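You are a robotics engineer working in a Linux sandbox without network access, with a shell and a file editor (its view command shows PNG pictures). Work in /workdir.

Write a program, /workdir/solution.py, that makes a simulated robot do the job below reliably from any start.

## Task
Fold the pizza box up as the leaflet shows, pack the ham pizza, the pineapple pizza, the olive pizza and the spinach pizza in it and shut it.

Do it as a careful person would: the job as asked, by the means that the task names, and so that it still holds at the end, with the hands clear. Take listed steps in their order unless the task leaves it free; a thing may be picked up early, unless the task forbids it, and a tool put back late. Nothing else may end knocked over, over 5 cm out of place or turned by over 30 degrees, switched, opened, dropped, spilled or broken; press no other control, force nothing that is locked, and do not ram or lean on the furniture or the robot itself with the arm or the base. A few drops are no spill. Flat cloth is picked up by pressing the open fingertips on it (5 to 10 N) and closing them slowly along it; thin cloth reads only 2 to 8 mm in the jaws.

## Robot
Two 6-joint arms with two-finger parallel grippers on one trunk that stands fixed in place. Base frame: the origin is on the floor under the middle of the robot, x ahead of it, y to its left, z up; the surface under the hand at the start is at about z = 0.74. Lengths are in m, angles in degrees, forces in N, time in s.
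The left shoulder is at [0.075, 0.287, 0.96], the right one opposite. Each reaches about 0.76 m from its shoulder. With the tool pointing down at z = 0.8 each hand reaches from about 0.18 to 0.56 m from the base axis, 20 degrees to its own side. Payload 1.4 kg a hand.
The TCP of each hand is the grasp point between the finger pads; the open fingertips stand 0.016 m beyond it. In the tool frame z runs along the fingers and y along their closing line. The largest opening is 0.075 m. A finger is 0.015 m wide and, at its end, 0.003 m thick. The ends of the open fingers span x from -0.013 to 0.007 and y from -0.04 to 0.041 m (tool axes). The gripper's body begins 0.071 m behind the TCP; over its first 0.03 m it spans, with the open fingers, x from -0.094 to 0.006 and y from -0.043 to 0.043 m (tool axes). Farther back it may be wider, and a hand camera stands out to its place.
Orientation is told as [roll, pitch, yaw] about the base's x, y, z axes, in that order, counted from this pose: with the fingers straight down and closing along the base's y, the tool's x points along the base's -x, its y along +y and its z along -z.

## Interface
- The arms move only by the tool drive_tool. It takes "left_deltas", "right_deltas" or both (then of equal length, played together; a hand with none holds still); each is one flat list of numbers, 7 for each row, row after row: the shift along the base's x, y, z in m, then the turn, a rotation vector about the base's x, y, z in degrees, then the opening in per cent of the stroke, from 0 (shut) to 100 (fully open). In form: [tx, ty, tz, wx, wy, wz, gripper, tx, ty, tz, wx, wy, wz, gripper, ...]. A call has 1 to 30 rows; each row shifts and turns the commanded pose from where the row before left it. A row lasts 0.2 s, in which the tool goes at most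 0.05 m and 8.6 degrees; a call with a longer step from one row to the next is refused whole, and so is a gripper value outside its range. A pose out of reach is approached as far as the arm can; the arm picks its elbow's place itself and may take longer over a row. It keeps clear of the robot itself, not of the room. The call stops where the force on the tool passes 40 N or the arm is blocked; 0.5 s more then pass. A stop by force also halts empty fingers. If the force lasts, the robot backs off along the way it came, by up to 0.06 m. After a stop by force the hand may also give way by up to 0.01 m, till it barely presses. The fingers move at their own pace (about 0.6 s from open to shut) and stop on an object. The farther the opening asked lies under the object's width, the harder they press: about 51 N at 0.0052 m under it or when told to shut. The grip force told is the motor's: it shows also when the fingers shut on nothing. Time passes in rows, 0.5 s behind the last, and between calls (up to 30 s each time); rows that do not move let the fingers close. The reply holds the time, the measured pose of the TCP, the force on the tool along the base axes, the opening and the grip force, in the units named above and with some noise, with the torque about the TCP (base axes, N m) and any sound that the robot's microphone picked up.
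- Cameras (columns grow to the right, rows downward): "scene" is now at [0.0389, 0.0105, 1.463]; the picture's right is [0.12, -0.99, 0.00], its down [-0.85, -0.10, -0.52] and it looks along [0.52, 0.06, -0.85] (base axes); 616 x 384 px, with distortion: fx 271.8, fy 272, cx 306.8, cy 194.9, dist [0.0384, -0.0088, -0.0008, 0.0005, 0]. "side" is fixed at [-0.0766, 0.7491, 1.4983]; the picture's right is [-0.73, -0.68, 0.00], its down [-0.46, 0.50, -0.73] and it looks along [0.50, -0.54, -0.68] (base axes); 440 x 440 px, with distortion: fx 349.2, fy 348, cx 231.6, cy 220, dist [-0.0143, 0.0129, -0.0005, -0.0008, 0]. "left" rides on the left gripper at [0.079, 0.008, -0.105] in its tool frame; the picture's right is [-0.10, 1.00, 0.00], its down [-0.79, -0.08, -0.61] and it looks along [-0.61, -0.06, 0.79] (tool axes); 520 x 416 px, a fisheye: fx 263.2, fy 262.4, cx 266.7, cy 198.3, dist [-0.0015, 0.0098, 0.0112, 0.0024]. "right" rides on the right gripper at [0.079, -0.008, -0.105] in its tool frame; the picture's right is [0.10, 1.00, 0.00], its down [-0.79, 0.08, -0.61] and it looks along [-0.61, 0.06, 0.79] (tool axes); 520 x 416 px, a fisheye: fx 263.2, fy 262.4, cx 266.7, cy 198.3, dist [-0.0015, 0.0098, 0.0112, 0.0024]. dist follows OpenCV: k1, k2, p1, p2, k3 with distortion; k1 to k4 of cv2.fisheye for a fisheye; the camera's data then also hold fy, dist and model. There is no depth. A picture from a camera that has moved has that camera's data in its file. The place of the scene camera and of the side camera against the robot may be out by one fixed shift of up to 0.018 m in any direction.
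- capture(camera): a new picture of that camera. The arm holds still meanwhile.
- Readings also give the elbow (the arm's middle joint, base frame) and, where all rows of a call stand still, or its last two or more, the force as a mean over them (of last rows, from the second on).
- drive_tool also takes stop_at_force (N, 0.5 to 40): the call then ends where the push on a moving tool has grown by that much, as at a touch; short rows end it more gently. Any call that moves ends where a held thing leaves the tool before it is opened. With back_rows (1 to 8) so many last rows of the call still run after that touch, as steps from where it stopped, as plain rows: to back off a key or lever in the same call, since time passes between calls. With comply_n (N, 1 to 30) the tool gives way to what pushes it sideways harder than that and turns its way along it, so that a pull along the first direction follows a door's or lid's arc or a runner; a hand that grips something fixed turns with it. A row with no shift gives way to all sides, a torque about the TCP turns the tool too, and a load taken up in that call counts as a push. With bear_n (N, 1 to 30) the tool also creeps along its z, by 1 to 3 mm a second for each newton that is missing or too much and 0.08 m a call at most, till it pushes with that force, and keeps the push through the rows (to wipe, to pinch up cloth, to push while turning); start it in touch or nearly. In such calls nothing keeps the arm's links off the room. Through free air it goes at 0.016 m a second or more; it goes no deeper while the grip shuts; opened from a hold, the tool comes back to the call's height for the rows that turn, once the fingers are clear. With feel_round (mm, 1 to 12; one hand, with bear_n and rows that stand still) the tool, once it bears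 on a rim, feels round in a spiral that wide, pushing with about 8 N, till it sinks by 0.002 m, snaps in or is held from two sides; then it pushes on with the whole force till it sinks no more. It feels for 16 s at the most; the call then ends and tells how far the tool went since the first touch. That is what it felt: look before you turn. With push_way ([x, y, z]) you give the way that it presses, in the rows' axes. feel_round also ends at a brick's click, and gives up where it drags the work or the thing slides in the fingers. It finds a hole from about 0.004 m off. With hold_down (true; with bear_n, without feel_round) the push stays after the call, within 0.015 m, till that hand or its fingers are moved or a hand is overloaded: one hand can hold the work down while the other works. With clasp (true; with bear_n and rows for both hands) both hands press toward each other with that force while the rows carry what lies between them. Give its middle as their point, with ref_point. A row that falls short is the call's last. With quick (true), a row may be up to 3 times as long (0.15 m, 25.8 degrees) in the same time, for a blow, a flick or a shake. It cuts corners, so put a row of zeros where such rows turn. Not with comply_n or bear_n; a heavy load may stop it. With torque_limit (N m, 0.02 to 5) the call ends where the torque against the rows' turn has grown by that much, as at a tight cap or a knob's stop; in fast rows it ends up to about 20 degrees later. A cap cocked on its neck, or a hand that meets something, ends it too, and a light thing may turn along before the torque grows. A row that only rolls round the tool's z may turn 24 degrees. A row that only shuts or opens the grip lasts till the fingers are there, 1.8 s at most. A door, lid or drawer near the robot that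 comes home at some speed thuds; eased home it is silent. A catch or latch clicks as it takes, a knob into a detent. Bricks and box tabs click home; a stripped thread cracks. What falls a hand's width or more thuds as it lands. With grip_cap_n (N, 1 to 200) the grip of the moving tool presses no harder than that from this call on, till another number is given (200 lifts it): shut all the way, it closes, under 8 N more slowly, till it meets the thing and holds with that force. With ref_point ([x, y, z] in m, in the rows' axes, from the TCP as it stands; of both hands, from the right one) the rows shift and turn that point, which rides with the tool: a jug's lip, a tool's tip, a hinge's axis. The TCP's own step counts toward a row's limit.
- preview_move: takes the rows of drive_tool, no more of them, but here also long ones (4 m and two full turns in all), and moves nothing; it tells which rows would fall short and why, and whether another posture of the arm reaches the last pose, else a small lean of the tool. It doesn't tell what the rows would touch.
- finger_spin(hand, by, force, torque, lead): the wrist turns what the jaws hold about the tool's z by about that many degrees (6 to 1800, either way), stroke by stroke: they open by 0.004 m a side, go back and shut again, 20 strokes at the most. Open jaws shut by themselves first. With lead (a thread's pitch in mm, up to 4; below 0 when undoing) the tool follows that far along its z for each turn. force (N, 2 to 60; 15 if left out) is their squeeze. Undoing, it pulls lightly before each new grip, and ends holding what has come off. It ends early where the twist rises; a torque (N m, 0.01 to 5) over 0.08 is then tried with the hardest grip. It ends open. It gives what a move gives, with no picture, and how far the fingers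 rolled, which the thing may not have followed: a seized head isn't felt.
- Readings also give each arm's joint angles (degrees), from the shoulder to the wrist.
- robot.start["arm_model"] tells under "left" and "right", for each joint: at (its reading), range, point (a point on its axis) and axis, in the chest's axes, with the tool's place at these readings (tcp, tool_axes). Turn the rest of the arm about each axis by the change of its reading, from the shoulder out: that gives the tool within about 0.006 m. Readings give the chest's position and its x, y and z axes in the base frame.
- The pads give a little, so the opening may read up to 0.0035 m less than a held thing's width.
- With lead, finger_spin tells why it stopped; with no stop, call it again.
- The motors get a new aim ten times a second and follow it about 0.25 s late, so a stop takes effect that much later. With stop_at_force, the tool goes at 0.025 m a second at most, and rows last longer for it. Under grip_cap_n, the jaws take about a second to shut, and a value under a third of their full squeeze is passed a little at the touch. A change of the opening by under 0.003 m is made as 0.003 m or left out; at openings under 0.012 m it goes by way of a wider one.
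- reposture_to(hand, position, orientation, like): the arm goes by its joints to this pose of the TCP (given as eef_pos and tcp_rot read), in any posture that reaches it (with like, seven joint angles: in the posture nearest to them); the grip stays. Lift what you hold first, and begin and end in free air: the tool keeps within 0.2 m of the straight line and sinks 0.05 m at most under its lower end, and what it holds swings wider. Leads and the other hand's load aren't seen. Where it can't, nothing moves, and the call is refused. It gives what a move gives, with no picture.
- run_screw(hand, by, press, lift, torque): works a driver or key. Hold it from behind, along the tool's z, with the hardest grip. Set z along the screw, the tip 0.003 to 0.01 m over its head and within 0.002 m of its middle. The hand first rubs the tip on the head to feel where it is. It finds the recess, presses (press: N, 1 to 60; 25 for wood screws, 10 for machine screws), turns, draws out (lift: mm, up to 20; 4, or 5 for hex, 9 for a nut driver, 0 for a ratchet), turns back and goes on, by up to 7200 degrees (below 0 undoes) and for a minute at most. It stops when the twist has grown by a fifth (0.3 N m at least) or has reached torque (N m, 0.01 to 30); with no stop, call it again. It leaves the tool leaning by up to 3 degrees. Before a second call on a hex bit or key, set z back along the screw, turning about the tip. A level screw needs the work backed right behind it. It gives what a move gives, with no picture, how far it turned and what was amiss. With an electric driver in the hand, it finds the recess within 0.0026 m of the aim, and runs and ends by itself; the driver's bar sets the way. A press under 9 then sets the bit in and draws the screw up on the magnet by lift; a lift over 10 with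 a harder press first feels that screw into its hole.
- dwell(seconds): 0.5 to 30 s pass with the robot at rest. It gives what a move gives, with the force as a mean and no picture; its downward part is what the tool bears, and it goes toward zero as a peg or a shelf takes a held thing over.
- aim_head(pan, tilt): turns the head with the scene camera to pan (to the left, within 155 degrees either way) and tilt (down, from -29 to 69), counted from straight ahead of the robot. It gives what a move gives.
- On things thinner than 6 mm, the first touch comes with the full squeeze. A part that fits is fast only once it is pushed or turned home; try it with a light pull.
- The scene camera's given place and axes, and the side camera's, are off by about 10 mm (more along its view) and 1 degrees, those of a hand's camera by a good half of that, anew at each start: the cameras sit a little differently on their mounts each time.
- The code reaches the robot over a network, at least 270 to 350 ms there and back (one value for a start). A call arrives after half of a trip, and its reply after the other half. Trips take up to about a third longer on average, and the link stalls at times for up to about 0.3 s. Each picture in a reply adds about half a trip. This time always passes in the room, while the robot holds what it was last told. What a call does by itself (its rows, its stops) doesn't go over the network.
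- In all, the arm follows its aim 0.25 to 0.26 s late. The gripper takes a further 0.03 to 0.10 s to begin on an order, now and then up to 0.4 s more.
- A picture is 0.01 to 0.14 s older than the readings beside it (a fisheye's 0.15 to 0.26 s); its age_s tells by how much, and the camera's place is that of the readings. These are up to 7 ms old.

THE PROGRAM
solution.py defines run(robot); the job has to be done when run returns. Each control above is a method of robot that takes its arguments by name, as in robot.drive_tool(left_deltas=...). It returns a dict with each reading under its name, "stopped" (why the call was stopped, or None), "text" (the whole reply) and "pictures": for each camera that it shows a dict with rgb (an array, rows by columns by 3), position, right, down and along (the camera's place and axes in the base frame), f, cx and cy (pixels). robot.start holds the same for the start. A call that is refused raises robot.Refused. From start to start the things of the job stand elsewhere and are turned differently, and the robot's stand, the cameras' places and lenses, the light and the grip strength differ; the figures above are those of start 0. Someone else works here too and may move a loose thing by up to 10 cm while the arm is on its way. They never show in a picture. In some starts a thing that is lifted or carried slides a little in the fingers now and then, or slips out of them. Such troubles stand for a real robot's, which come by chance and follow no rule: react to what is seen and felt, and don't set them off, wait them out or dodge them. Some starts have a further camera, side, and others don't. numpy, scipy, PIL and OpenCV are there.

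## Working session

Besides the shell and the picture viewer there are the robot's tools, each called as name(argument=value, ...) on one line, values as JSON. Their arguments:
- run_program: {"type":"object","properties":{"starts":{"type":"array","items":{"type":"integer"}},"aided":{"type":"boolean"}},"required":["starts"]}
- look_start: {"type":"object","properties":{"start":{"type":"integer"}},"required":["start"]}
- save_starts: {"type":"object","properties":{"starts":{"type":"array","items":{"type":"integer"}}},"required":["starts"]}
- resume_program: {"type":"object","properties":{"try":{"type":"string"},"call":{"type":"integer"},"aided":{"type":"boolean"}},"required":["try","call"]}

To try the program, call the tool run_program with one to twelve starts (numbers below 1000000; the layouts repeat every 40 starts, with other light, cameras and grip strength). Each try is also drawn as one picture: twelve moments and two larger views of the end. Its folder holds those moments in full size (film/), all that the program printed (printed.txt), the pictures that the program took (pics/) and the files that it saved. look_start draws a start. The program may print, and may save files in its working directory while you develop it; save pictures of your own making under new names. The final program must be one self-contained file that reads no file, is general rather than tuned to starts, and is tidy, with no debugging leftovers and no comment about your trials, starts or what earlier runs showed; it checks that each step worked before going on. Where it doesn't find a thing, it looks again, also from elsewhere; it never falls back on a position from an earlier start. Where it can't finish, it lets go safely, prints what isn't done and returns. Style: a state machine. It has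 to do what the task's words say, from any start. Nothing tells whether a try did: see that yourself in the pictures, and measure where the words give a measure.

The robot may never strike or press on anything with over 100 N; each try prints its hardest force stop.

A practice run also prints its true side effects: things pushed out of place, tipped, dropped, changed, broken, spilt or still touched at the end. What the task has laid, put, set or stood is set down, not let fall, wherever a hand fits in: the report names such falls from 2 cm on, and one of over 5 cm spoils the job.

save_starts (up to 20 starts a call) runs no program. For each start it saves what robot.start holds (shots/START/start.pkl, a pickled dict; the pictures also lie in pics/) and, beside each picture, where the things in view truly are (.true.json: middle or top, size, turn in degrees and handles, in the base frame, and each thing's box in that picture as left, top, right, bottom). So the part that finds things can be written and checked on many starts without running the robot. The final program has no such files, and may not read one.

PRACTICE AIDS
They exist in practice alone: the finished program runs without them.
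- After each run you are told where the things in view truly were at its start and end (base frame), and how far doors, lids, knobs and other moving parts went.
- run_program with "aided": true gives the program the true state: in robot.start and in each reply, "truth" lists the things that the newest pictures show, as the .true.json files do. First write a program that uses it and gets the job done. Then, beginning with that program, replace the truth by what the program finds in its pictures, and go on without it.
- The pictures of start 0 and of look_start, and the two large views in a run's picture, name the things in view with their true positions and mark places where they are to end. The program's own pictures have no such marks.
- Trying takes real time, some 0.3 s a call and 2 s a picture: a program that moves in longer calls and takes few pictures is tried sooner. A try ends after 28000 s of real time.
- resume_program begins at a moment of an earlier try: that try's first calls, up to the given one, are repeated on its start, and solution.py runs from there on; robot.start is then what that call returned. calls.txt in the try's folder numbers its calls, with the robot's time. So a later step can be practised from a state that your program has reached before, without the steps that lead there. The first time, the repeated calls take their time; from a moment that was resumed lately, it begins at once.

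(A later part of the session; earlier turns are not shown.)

View /workdir/tmp/m.png

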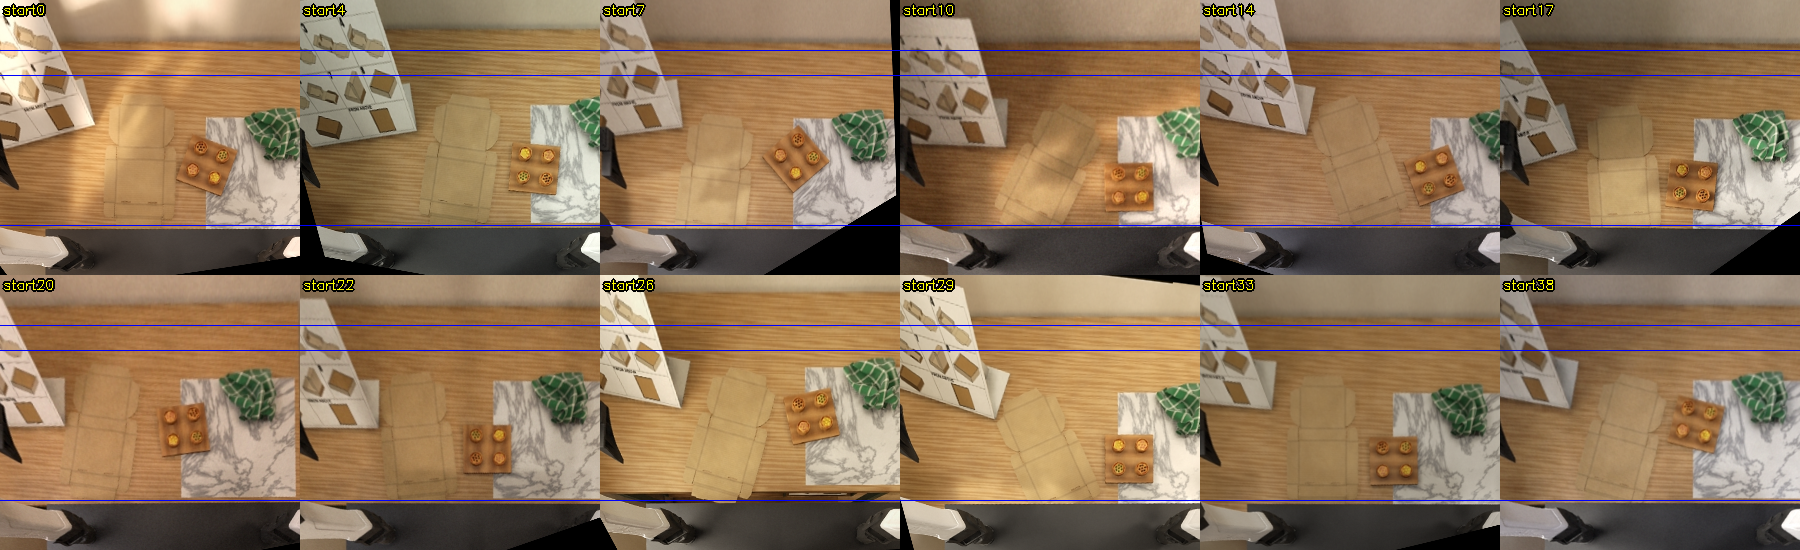

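```bash
cd /workdir; ls; ls fin src tools; cat fin/a_base.py fin/b_box.py
```

```text
build.sh
exp.py
fin
pics
runs
shots
solution.py
src
start0
tmp
tools
fin:
a_base.py
b_box.py
c_vision.py
d_scene.py

src:
dev0.py
dev1.py
dev2.py
motion.py

tools:
cal.py
cam.py
data.py
flatfit.py
fric.py
gapcmd.py
ident.py
jl.py
kin.py
kinfit.py
lay.py
mont.py
mosaic.py
pics.py
pz.py
reach.py
sag.py
t1.py
t2.py
t3.py
t4.py
t5.py
t6.py
t7.py
t8.py
tab.py
tips.py
vis.py
"""Fold a pizza box from its flat blank, pack four pizzas in it and shut it.

Lengths are in mm, angles in degrees, forces in N. The box frame lies on the table under the middle
of the box's floor, with u toward the lid, v to the left and z up.
"""
from dataclasses import dataclass, field, replace

import cv2
import numpy as np
from scipy.ndimage import gaussian_filter1d
from scipy.spatial.transform import Rotation

HANDS = ('left', 'right')
TABLE = 740.0
OPEN = 75.0
UP = np.array([0.0, 0.0, 1.0])
DOWN = np.diag([-1.0, 1.0, -1.0])
DEGREE = np.pi / 180


def sin(degrees):
    return np.sin(degrees * DEGREE)


def cos(degrees):
    return np.cos(degrees * DEGREE)


def vec(*parts):
    return np.array(parts, float)


def unit(vectors):
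    return vectors / (np.linalg.norm(vectors, axis=-1, keepdims=True) + 1e-12)


def rotation(degrees):
    return cv2.Rodrigues(np.asarray(degrees, float) * DEGREE)[0]


def turned(matrices, vectors):
    return (matrices @ vectors[..., None])[..., 0]


def turn_of(matrices):
    """Rotation vectors, in degrees."""
    sine = (matrices - np.swapaxes(matrices, -1, -2))[..., (2, 0, 1), (1, 2, 0)] / 2
    angle = np.arctan2(np.linalg.norm(sine, axis=-1), (np.trace(matrices, axis1=-2, axis2=-1) - 1) / 2)
    return unit(sine) * angle[..., None] / DEGREE


def yaw(degrees):
    return rotation((0, 0, degrees))


def pitch(degrees):
    return rotation((0, degrees, 0))


def lean(toward, degrees):
    """The turn that tips the upright toward a level direction."""
    return rotation(vec(-toward[1], toward[0], 0) * degrees)


# ---------------------------------------------------------------- the arms

JOINTS = [0, 1, 3, 4, 5, 6]
STIFFNESS = vec(80, 80, 80, 10, 10, 10) * 1000 * DEGREE ** 2
FRICTION = vec(0.3, 1.1, 0.87, 0.6, 0.6, 0.56)
SAG = vec(0, 0.12, 0.05, 0.05, 0, 0)


class Chain:
    """Kinematics of one arm, for one posture or for many at once."""

    def __init__(self, model, chest):
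        self.rest = np.array(model['at'])[JOINTS]
        self.limits = np.array(model['range'], float)[JOINTS].T
        self.points = 1000 * (np.array(model['point'])[JOINTS] + chest)
        self.axes = unit(np.array(model['axis'])[JOINTS])
        self.spins = np.cross(np.eye(3), self.axes[:, None])
        self.tcp = 1000 * (np.array(model['tcp']) + chest)
        self.tool = Rotation.from_matrix(np.array(model['tool_axes']).T).as_matrix()

    def forward(self, joints, point=np.zeros(3)):
        """Place of a point of the tool, the tool's axes, and how both move with each joint."""
        angles = (joints - self.rest)[..., None, None]
        steps = np.eye(3) + sin(angles) * self.spins + (1 - cos(angles)) * (self.spins @ self.spins)
        turn, shift = np.eye(3), np.zeros(3)
        points, axes = np.empty((2, *joints.shape, 3))
        for i in range(6):
            points[..., i, :], axes[..., i, :] = turn @ self.points[i] + shift, turn @ self.axes[i]
            turn = turn @ steps[..., i, :, :]
            shift = points[..., i, :] - turn @ self.points[i]
        tool = turn @ self.tool
        place = turn @ self.tcp + shift + turned(tool, point)
        rates = np.concatenate([np.cross(axes, place[..., None, :] - points) * DEGREE, axes], -1)
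        return place, tool, np.swapaxes(rates, -1, -2)

    def inverse(self, place, tool, joints=None, point=np.zeros(3), limits=None):
        """Joint angles for a pose, found from a guess, and by how much they miss it."""
        if joints is None:
            way = place - self.points[0]
            swing = -np.arctan2(way[..., 1], way[..., 0]) / DEGREE
            roll = (swing + np.arctan2(-tool[..., 0, 1], tool[..., 1, 1]) / DEGREE + 180) % 360 - 180
            joints = np.stack(np.broadcast_arrays(swing, 30.0, 90.0, 60.0, 90.0, roll), -1)
        weight = vec(1, 1, 1, 1.75, 1.75, 1.75)
        for _ in range(16):
            at, axes, rates = self.forward(joints, point)
            error = np.concatenate([place - at, turn_of(tool @ np.swapaxes(axes, -1, -2))], -1) * weight
            if np.abs(error).max() < 0.05:
                break
            rates = np.swapaxes(rates * weight[:, None], -1, -2)
            step = np.linalg.solve(rates @ np.swapaxes(rates, -1, -2) + 0.01 * np.eye(6), rates @ error[..., None])[..., 0]
            joints = joints + step / np.maximum(np.abs(step).max(-1, keepdims=True) / 20, 1)
            if limits is not None:
                joints = np.clip(joints, *limits)
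        return joints, np.linalg.norm(error, axis=-1)


# ---------------------------------------------------------------- the box

CARD = 3.0


def both_sides(name, parent, outline):
    mirrored = [(u, -v) for u, v in outline]
    return {'left ' + name: (parent.format('left'), outline), 'right ' + name: (parent.format('right'), mirrored)}


# Each panel of the blank: the panel that it hangs on, and its outline, beginning with its hinge.
PANELS = {
    'floor': (None, [(-89, -94), (-89, 94), (89, 94), (89, -94)]),
    **both_sides('side', 'floor', [(-86, 94), (86, 94), (86, 142), (-86, 142)]),
    **both_sides('front ear', '{} side', [(-86, 140), (-86, 97), (-146, 97), (-146, 131), (-126, 140)]),
    **both_sides('back ear', '{} side', [(86, 140), (86, 97), (141, 97), (141, 131), (121, 140)]),
    'front wall': ('floor', [(-89, -95), (-89, 95), (-137, 95), (-137, -95)]),
    'wall top': ('front wall', [(-137, -91.5), (-137, 91.5), (-144.5, 91.5), (-144.5, -91.5)]),
    'inner wall': ('wall top', [(-144.5, -91), (-144.5, 91), (-191, 88), (-191, -88)]),
    'back wall': ('floor', [(89, -94.5), (89, 94.5), (137, 94.5), (137, -94.5)]),
    'lid': ('back wall', [(137, -90.5), (137, 90.5), (305, 90.5), (305, -90.5)]),
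    **both_sides('wing', 'lid', [(297, 90.5), (143, 90.5), (152, 107), (168, 120), (186, 130), (283, 130)]),
    'flap': ('lid', [(305, -86.5), (305, 86.5), (345.5, 74), (345.5, -74)]),
}
NAMES = list(PANELS)
SLOTS = [((-82.7, 35), (-82.7, 68)), ((-82.7, -35), (-82.7, -68))]
CUT, INSIDE, OUTSIDE, SLOT = range(4)


class Blank:
    """The panels as a hinged body, with the edges, creases and slots that pictures show of it."""

    def __init__(self):
        self.outlines = [np.array([(u, v, 0) for u, v in outline], float) for _, outline in PANELS.values()]
        self.parents = [NAMES.index(parent) if parent else 0 for parent, _ in PANELS.values()]
        self.outward = []
        for corners in self.outlines:
            normals = unit(np.cross(np.roll(corners, -1, 0) - corners, UP))
            self.outward.append(normals * np.sign(normals[0] @ (corners[0] - corners.mean(0))))
        self.carries = np.eye(len(NAMES), dtype=bool)
        for k in range(1, len(NAMES)):
            self.carries[k] |= self.carries[self.parents[k]]
        marks = [(0, SLOT, vec(*a, 0), vec(*b, 0), vec(1, 0, 0)) for a, b in SLOTS]
        for k, corners in enumerate(self.outlines[1:], 1):
            for i, (a, b) in enumerate(zip(corners, np.roll(corners, -1, 0))):
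                pieces = round(np.linalg.norm(b - a) / 28)
                kinds = (INSIDE, OUTSIDE) if i == 0 else () if self.bears_hinge(k, (a + b) / 2) else (CUT,)
                cuts = np.linspace(a, b, pieces + 1)
                marks += [(k, kind, *ends, self.outward[k][i]) for kind in kinds for ends in zip(cuts, cuts[1:])]
        self.panel, self.kind, starts, ends, self.across = map(np.array, zip(*marks))
        self.points = np.linspace(0.92 * starts + 0.08 * ends, 0.08 * starts + 0.92 * ends, 8, axis=1)

    def bears_hinge(self, k, point):
        return any(abs((point - self.outlines[j][0]) @ self.outward[j][0]) < 0.5
                   for j in range(1, len(NAMES)) if self.parents[j] == k)

    def pose(self, origin, axes, folds):
        """Turn and shift that take each panel from the blank to its place, and the hinges' points and axes."""
        turns, shifts, pivots, hinges = [axes], [origin + UP * CARD / 2], [], []
        for k in range(1, len(NAMES)):
            turn, shift = turns[self.parents[k]], shifts[self.parents[k]]
            hinge = np.cross(UP, self.outward[k][0])
            pivots.append(turn @ self.outlines[k][0] + shift)
            hinges.append(turn @ hinge)
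            turns.append(turn @ rotation(hinge * folds[k - 1]))
            shifts.append(pivots[-1] - turns[-1] @ self.outlines[k][0])
        return np.array(turns), np.array(shifts), np.array(pivots), np.array(hinges)

    def crossings(self, turns, shifts, eye, points):
        """For each panel, the share of the way from the eye to each point at which it is met, or infinity."""
        shares = []
        for turn, shift, corners, normals in zip(turns, shifts, self.outlines, self.outward):
            start, way = (eye - shift) @ turn, (points - eye) @ turn
            share = -start[2] / (way[..., 2] + 1e-9)
            inside = ((start + share[..., None] * way) @ normals.T < (corners * normals).sum(1) + 0.5).all(-1)
            shares.append(np.where(inside & (share > 0), share, np.inf))
        return np.array(shares)

    def marks(self, turns, shifts, eye):
        """Points along each mark, the way across it, whether the eye sees them, and how the mark looks."""
        turn, above = turns[self.panel], turns[np.array(self.parents)[self.panel], :, 2]
        points = np.einsum('mij,mkj->mki', turn, self.points) + shifts[self.panel, None]
        face, across, to_eye = turn[:, :, 2], np.einsum('mij,mj->mi', turn, self.across), eye - points.mean(1)
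        bend = (face * above).sum(1)
        corner = (face + above) / np.maximum(1 + bend, 0.6)[:, None]
        near_face = face * (np.sign((face * to_eye).sum(1)) * ((across * to_eye).sum(1) < 0))[:, None]
        kind = self.kind[:, None]
        points += CARD / 2 * np.select([kind == CUT, kind == INSIDE, kind == OUTSIDE], [near_face, corner, -corner], 0.5 * face)[:, None]
        shares = self.crossings(turns, shifts, eye, points)
        own = np.nonzero(self.kind == CUT)[0]
        shares[self.panel[own], own] = np.inf
        seen = shares.min(0) > 0.998
        seen[(self.kind == OUTSIDE) & (bend > 0.8) & (face[:, 2] > 0.5)] = False
        alone = np.isinf(self.crossings(turns, shifts, eye, points.mean(1) + 6 * across).min(0))
        on_wood = (self.kind == CUT) & alone & (np.abs(face[:, 2]) > 0.7)
        faint = (self.kind == INSIDE) & (bend > 0.9)
        return points, across, seen, on_wood, faint


BLANK = Blank()
```

```bash
cd /workdir; cat fin/c_vision.py fin/d_scene.py
```

```text
# ---------------------------------------------------------------- pictures

PLATFORM = (165.0, 880.0)
FINGERTIPS = np.array([(6, -39.5, 16), (6, 39.5, 16)], float)
FINGER_SHADE = np.array([(-0.06, -0.03), (0.04, -0.05), (0.6, 0.6), (0.79, 0.75), (0.79, 2), (-0.6, 2), (-0.6, 0.92), (-0.06, 0.92)])


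class Picture:
    """One picture with its lens, its light and its hue, which tells card from wood."""

    def __init__(self, name, data, arm=None):
        self.name, self.rgb = name, np.asarray(data['rgb'])
        self.fisheye, self.lens = data['model'] == 'fisheye', np.array(data['dist'], float)
        self.matrix = np.array([(data['f'], 0, data['cx']), (0, data['fy'], data['cy']), (0, 0, 1)], float)
        self.eye = 1000 * np.array(data['position'])
        self.axes = Rotation.from_matrix(np.array([data['right'], data['down'], data['along']]).T).as_matrix()
        self.arm, self.joints = arm, arm and arm.read_joints
        tcp, tool = arm.chain.forward(self.joints)[:2] if arm else (np.zeros(3), np.eye(3))
        self.mount = (self.eye - tcp) @ tool, tool.T @ self.axes
        self.colour = np.log(cv2.GaussianBlur(self.rgb.astype(np.float32), (0, 0), 0.7) + 4)
        self.light, self.hue = self.colour.mean(2), self.colour @ np.float32([1, -1.35, 0.35])
        self.warmth = self.colour[..., 0] - self.colour[..., 2]
        self.clear = np.ones(self.light.shape, np.float32)

    def project(self, points):
        x, y, z = np.moveaxis((points - self.eye) @ self.axes, -1, 0)
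        k = self.lens
        if self.fisheye:
            off = np.hypot(x, y) + 1e-9
            angle = np.minimum(np.arctan2(off, z), 1.6)
            scale = angle * np.polyval([*k[3::-1], 1], angle ** 2) / off
            flat = np.stack([x * scale, y * scale], -1)
        else:
            a, b = x / np.maximum(z, 1), y / np.maximum(z, 1)
            square = np.minimum(a * a + b * b, 3)
            scale = np.polyval([k[4], k[1], k[0], 1], square) + 2 * k[2] * b + 2 * k[3] * a
            flat = np.stack([a * scale + k[3] * square, b * scale + k[2] * square], -1)
        return flat * self.matrix.diagonal()[:2] + self.matrix[:2, 2]

    def rates(self, points):
        """How far points move in the picture for each mm along x, y and z."""
        return np.swapaxes(self.project(points[:, None] + np.eye(3)) - self.project(points)[:, None], 1, 2)

    @staticmethod
    def sample(layer, pixels):
        flat = pixels.reshape(len(pixels), -1, 2).astype(np.float32)
        return cv2.remap(layer, flat, None, cv2.INTER_LINEAR).reshape(pixels.shape[:-1] + layer.shape[2:])

    def shade_fingers(self, tips):
        along = tips[1] - tips[0]
        down = vec(-along[1], along[0])
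        self.clear[:] = 1
        for tip, outward in zip(tips, (-along, along)):
            cv2.fillPoly(self.clear, [np.int32(tip + FINGER_SHADE @ [outward, down])], 0)

    def fingertip(self, guess):
        """The top of the dark finger near a pixel, or None."""
        corner = np.int32(guess) - 32
        patch = np.exp(self.light[corner[1]:corner[1] + 64, corner[0]:corner[0] + 64])
        patch = cv2.resize(patch, None, fx=4, fy=4, interpolation=cv2.INTER_CUBIC)
        dark, bright = np.percentile(patch, [3, 70])
        disc = cv2.getStructuringElement(cv2.MORPH_ELLIPSE, (13, 13))
        labels = cv2.connectedComponents(cv2.morphologyEx(np.uint8(patch < (dark + bright) / 2), cv2.MORPH_OPEN, disc))[1]
        rows, columns = np.nonzero(labels == np.bincount(labels[-1], minlength=2)[1:].argmax() + 1)
        if dark > 0.7 * bright or len(rows) == 0 or rows[0] == 0:
            return None
        return corner + vec(columns[rows < rows[0] + 12].mean() + 0.5, rows[0]) / 4 - 0.5

    def lines(self, pixels, normals, weights, scale, on_wood, faint, reach):
        """Offsets and strengths of the four best lines that run beside each mark."""
        steps = np.arange(-reach - 5, reach + 5.1, 0.5)
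        grid = pixels[:, :, None] + steps[:, None] * normals[:, None, None]
        weights = weights[:, :, None] / weights.sum(1)[:, None, None]
        light, hue, clear = ((self.sample(layer, grid) * weights).sum(1) for layer in (self.light, self.hue, self.clear))

        def slope(profile, width, order):
            return gaussian_filter1d(profile, 2 * width, order=order) * (2 * width) ** order

        sharp = np.maximum(np.abs(slope(light, 1, 1)) / 0.03, slope(light, 1.2, 2) / 0.018)
        soft = np.where(scale[:, None] > 0.8, slope(light, 2.2, 2), slope(light, 1.3, 2)) / 0.007
        wood = np.maximum(slope(hue, 1.5, 1), 0) / 0.008 + 0.4 * np.minimum(sharp, 2)
        response = np.select([faint[:, None], on_wood[:, None]], [soft, wood], sharp)
        usable = cv2.erode(np.uint8(clear > 0.99), np.ones((1, 11), np.uint8))[:, 10:-10] > 0
        before, here, after = response[:, 9:-11], response[:, 10:-10], response[:, 11:-9]
        peaks = np.where(usable & (here > before) & (here >= after), np.maximum(here, 0), 0)
        places = steps[10:-10] + 0.25 * (before - after) / np.minimum(before - 2 * here + after, -1e-6)
        best = np.argsort(-peaks)[:, :4]
        strength = peaks ** 2 / (1 + peaks ** 2)
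        return np.take_along_axis(places, best, 1), np.take_along_axis(strength, best, 1), strength.sum(1) / (2 * reach)


def match(rows, offsets, strengths, noise, weights, mean, spread):
    """Beam search for the choice of lines that agrees best with one state; gives its score, mean and spread."""
    scores, means, spreads = np.zeros(1), mean[None], spread[None]
    for i in np.argsort(-strengths[:, 0] * weights):
        gain = spreads @ rows[i]
        variance = gain @ rows[i] + noise[i] ** 2
        misses = offsets[i] - (means @ rows[i])[:, None]
        odds = strengths[i] * np.exp(-0.5 * misses ** 2 / variance[:, None]) / np.sqrt(2 * np.pi * variance[:, None])
        gains = np.log(np.c_[odds + 1e-9, np.full(len(odds), 0.4)])
        settled = variance < 3 * noise[i] ** 2
        gains[settled[:, None] & (gains < gains.max(1, keepdims=True))] = -np.inf
        totals = (scores[:, None] + weights[i] * gains).ravel()
        keep = np.argsort(-totals)[:60]
        keep = keep[totals[keep] > totals[keep[0]] - 12]
        old, line = np.divmod(keep, gains.shape[1])
        share = (line < odds.shape[1]) / variance[old]
        scores = totals[keep]
        means = means[old] + gain[old] * (share * misses[old, np.minimum(line, odds.shape[1] - 1)])[:, None]
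        spreads = spreads[old] - share[:, None, None] * gain[old, :, None] * gain[old, None, :]
    return scores[0], means[0], spreads[0]


# ---------------------------------------------------------------- what is known

BOX, FOLDS, SHAKE = np.arange(3), np.arange(3, 17), np.arange(17, 23)
MOUNT = {'scene': np.arange(23, 29), 'left': np.arange(29, 35), 'right': np.arange(35, 41)}
OFFSET = {'left': np.arange(41, 47), 'right': np.arange(47, 53)}
DOUBT = vec(30, 30, 5, *[1] * 14, 1.5, 1.5, 1.5, 0.4, 0.4, 0.4, 15, 15, 18, 1.2, 1.2, 1.2,
            *[5, 5, 7, 0.7, 0.7, 0.7] * 2, *[1, 1.5, 2, 2.5, 2, 2] * 2)


@dataclass
class Fit:
    score: float
    state: np.ndarray
    spread: np.ndarray
    found: np.ndarray
    sought: np.ndarray

    def share(self, *panels):
        """The share of the marks in view that were found, of these panels or of all."""
        chosen = [NAMES.index(name) for name in panels] or slice(None)
        return self.found[chosen].sum() / max(self.sought[chosen].sum(), 2.0)


class Belief:
    """Kalman filter over the box's place and folds, the cameras' mounts and the offsets of the joints."""

    def __init__(self):
        self.state, self.spread = np.zeros(len(DOUBT)), np.diag(DOUBT ** 2)

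    def __getitem__(self, panel):
        return self.state[FOLDS[NAMES.index(panel) - 1]]

    def frame(self, state=None):
        x, y, heading = (self.state if state is None else state)[BOX]
        return vec(x, y, TABLE), yaw(heading)

    def reset(self, entries, values, doubt):
        self.state[entries] = values
        self.spread[entries], self.spread[:, entries] = 0, 0
        self.spread[entries, entries] = np.square(doubt)

    def expect(self, panel, angle, doubt):
        self.reset(FOLDS[[NAMES.index(panel) - 1]], angle, doubt)

    def loosen(self, entries, doubt):
        self.spread[entries, entries] += np.square(doubt)

    def place(self, picture, state=None):
        """Put the camera where the state has it; gives, for each entry, the turn and shift of the view."""
        state = self.state if state is None else state
        turns, shifts = np.zeros((len(state), 3)), np.zeros((len(state), 3))
        mount, tcp, tool = MOUNT[picture.name], np.zeros(3), np.eye(3)
        if picture.arm:
            offset = OFFSET[picture.name]
            tcp, tool, rates = picture.arm.chain.forward(picture.joints + state[offset])
            tcp, tool = tcp + state[SHAKE[:3]], rotation(state[SHAKE[3:]]) @ tool
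            turns[offset], turns[SHAKE[3:]] = rates[3:].T * DEGREE, np.eye(3) * DEGREE
            shifts[offset], shifts[SHAKE[:3]] = rates[:3].T, np.eye(3)
            shifts -= np.cross(turns, tcp)
        picture.eye = tcp + tool @ (picture.mount[0] + state[mount[:3]])
        picture.axes = tool @ rotation(state[mount[3:]]) @ picture.mount[1]
        turns[mount[3:]] = tool.T * DEGREE
        shifts[mount] = np.r_[tool.T, -np.cross(turns[mount[3:]], picture.eye)]
        picture.tips = tcp + FINGERTIPS @ tool.T
        return -turns, -shifts

    def correct(self, rows, misses, noise):
        gain = np.linalg.solve(rows @ self.spread @ rows.T + noise ** 2 * np.eye(len(rows)), rows @ self.spread).T
        self.state = self.state + gain @ misses
        self.spread = self.spread - gain @ rows @ self.spread

    def sight_fingertips(self, pictures):
        """Learn how a hand's camera sits from where its pictures show the open fingertips."""
        picture, mount = pictures[0], MOUNT[pictures[0].name]
        self.place(picture)
        guesses = picture.project(picture.tips)
        seen = [[tip for tip in (each.fingertip(guess) for each in pictures) if tip is not None] for guess in guesses]
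        if not all(seen):
            return False
        turns, shifts = self.place(picture)
        rows = np.zeros((2, 2, len(self.state)))
        for row, tip, rates in zip(rows, picture.tips, picture.rates(picture.tips)):
            row[:, mount] = rates @ (shifts[mount] + np.cross(turns[mount], tip)).T
        self.correct(rows.reshape(4, -1), np.ravel([np.median(tips, 0) for tips in seen] - guesses), 0.7)
        return True

    def measure(self, picture, state, reach):
        """The marks that a state puts in view: how they move with the state, and the lines beside them."""
        turns, shifts = self.place(picture, state)
        origin, axes = self.frame(state)
        panel_turns, panel_shifts, pivots, hinges = BLANK.pose(origin, axes, state[FOLDS])
        turns[BOX[2]], turns[FOLDS] = UP * DEGREE, hinges * DEGREE
        shifts[BOX], shifts[FOLDS] = [(1, 0, 0), (0, 1, 0), np.cross(origin, UP) * DEGREE], np.cross(pivots, hinges) * DEGREE
        points, across, seen, on_wood, faint = BLANK.marks(panel_turns, panel_shifts, picture.eye)
        if picture.arm:
            picture.shade_fingers(picture.project(picture.tips))
        pixels = picture.project(points)
        rise = (PLATFORM[1] - points[..., 2]) / (picture.eye[2] - points[..., 2])
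        seen &= (picture.sample(picture.clear, pixels) > 0.99) & (points[..., 0] + np.clip(rise, 0, 1) * (picture.eye[0] - points[..., 0]) > PLATFORM[0])
        along = pixels[:, -1] - pixels[:, 0]
        length = np.linalg.norm(along, axis=1) * seen.mean(1)
        use = (seen.sum(1) >= 4) & (length > 4)
        if use.sum() < 6:
            return None
        points, pixels, seen, length, along, panel = points[use], pixels[use], seen[use], length[use], unit(along[use]), BLANK.panel[use]
        middles = (points * seen[..., None]).sum(1) / seen.sum(1)[:, None]
        normals = along[:, ::-1] * (1, -1)
        pulls = np.einsum('mi,mij->mj', normals, picture.rates(middles))
        outward = np.where((pulls * across[use]).sum(1) < 0, -1, 1)[:, None]
        normals, pulls = normals * outward, pulls * outward
        rows = pulls @ shifts.T + np.cross(middles, pulls) @ turns.T
        rows[:, FOLDS] *= BLANK.carries[panel, 1:]
        scale = np.linalg.norm(pulls, axis=1)
        offsets, strengths, clutter = picture.lines(pixels, normals, seen, scale, on_wood[use], faint[use], reach)
        apart = picture.project(middles) - picture.project(middles)[:, None]
        twins = (np.abs((apart * normals[:, None]).sum(2)) < 3) & (np.abs((apart * along[:, None]).sum(2)) < 0.6 * length[:, None]) & (np.abs(along @ along.T) > 0.9)
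        weights = np.minimum(length / 14, 1) / np.maximum(twins.sum(1), 1)
        return panel, rows, offsets, strengths, np.hypot(0.5, 0.8 * scale), weights, clutter

    def fit(self, picture, guess=None):
        """The state that explains a picture best, sought near a guess."""
        prior = self.state if guess is None else guess
        state, reach = prior, 8
        marks = self.measure(picture, state, reach)
        if marks:
            reach = int(np.clip(2.2 * np.sqrt(np.percentile(((marks[1] @ self.spread) * marks[1]).sum(1), 90)), 8, 36))
        for reach in ([reach] if reach < 12 else [reach, 8]) + [8]:
            marks = self.measure(picture, state, reach)
            if not marks:
                return Fit(-np.inf, prior, self.spread, np.zeros(len(NAMES)), np.zeros(len(NAMES)))
            panel, rows, offsets, strengths, noise, weights, clutter = marks
            odds = strengths / (clutter[:, None] + 0.02)
            score, change, spread = match(rows, offsets, odds, noise, weights, prior - state, self.spread)
            state = state + change
        hits = (strengths * (np.abs(offsets - (rows @ change)[:, None]) < 2 * noise[:, None])).max(1)
        return Fit(score, state, spread, *(np.bincount(panel, each, len(NAMES)) for each in (weights * np.minimum(hits / 0.5, 1), weights)))

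    def accept(self, fit):
        self.state, self.spread = fit.state.copy(), (fit.spread + fit.spread.T) / 2
        self.reset(SHAKE, 0, DOUBT[SHAKE])


# ---------------------------------------------------------------- things on the table

BOARD, BOARD_TOP = 190.0, 10.0
PIZZA_RADIUS, PIZZA_TOP, SAUCE_RADIUS, SAUCE_TOP = 26.0, 18.0, 20.5, 13.0
LEAFLET = (193.0, 420.0, 265.0)
LEAFLET_SLOPE = 0.55


class Plan:
    """A layer of a picture seen from straight above, on a level plane."""

    def __init__(self, picture, layer, low, high, height, cell):
        self.low, self.cell = np.array(low, float), cell
        xs, ys = (np.arange(a, b, cell) for a, b in zip(low, high))
        pixels = picture.project(np.stack(np.meshgrid(xs, ys, TABLE + height, indexing='ij'), -1)[:, :, 0])
        self.values = np.where(picture.sample(picture.clear, pixels) > 0.99, picture.sample(layer, pixels), np.nan)

    def beside(self, offset):
        """The plan's values at that offset from each cell."""
        shift = np.float32([(1, 0, offset[1] / self.cell), (0, 1, offset[0] / self.cell)])
        return cv2.warpAffine(self.values, shift, self.values.shape[::-1], None, cv2.WARP_INVERSE_MAP | cv2.INTER_LINEAR, 0, np.nan)

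    def peak(self, scores):
        """The place of the highest score, and that score."""
        cell = np.unravel_index(scores.argmax(), scores.shape)
        near = np.argwhere(scores > scores[cell] - 0.03)
        near = near[np.abs(near - cell).max(1) < 4]
        return self.low + self.cell * near.mean(0), scores[cell]

    def outline(self, edges, contrast, headings):
        """Where an outline lies whose inside is higher by the contrast: x, y, heading and a score up to 1."""
        best = vec(0, 0, 0), -1.0
        for heading in headings:
            turn, scores = yaw(heading), 0
            for point, inward in edges:
                step = self.beside(turn @ (point + 7 * inward)) - self.beside(turn @ (point - 7 * inward))
                scores = scores + np.nan_to_num(np.clip(step / contrast, -1, 1))
            place, score = self.peak(scores / len(edges))
            if score > best[1]:
                best = vec(*place, heading), score
        return best


def edges_along(*corners):
    """Points along a line of corners that runs counter-clockwise, each with the way inward."""
    edges = []
    for a, b in zip(corners, corners[1:]):
        a, b = vec(*a, 0), vec(*b, 0)
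        count = max(round(np.linalg.norm(b - a) / 24), 1)
        edges += [(a + (b - a) * (k + 0.5) / count, unit(np.cross(UP, b - a))) for k in range(count)]
    return edges


def find_blank(picture):
    half = [(-191, -90), (-146, -90), (-146, -141), (141, -141), (145, -97), (186, -130), (283, -130), (300, -88), (345, -74)]
    plan = Plan(picture, -picture.hue, (50, -350), (950, 650), CARD, 5)
    return plan.outline(edges_along(*half, *[(u, -v) for u, v in half[::-1]]), 0.04, range(-60, 61, 3))


def find_board(picture):
    plan = Plan(picture, picture.hue, (100, -550), (800, 300), BOARD_TOP, 4)
    return plan.outline(edges_along(*BOARD / 2 * vec((-1, -1), (1, -1), (1, 1), (-1, 1), (-1, -1))), 0.08, range(-45, 45, 3))


def find_leaflet(picture):
    """The leaflet is told by the right front corner of its white foot."""
    plan = Plan(picture, -picture.warmth, (250, 50), (950, 800), 2, 5)
    return plan.outline(edges_along((0, 220), (0, 0), (LEAFLET[0] - 20, 0)), 0.35, range(-30, 41, 3))


def find_pizzas(picture, low, high, base):
    """Pizzas that lie at a height, told by their dark rings of sauce: places and scores, the best first."""
    green, warmth = (Plan(picture, layer, low, high, base + SAUCE_TOP, 1.5) for layer in (picture.colour[..., 1], picture.warmth))
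    scores, bearings = 0, range(0, 360, 12)
    for bearing in bearings:
        way = vec(cos(bearing), sin(bearing))
        ring = (green.beside(way * (SAUCE_RADIUS + 3.5)) + green.beside(way * (SAUCE_RADIUS - 4.5))) / 2 - green.beside(way * SAUCE_RADIUS)
        scores = scores + np.nan_to_num(np.clip(ring / 0.2, -0.5, 1) * (warmth.beside(way * SAUCE_RADIUS) > 0.7)) / len(bearings)
    found = []
    for _ in range(6):
        place, score = green.peak(scores)
        found.append((place, score))
        cv2.circle(scores, np.int32((place - low) / green.cell)[::-1], int(1.6 * PIZZA_RADIUS / green.cell), -1, -1)
    return found
```

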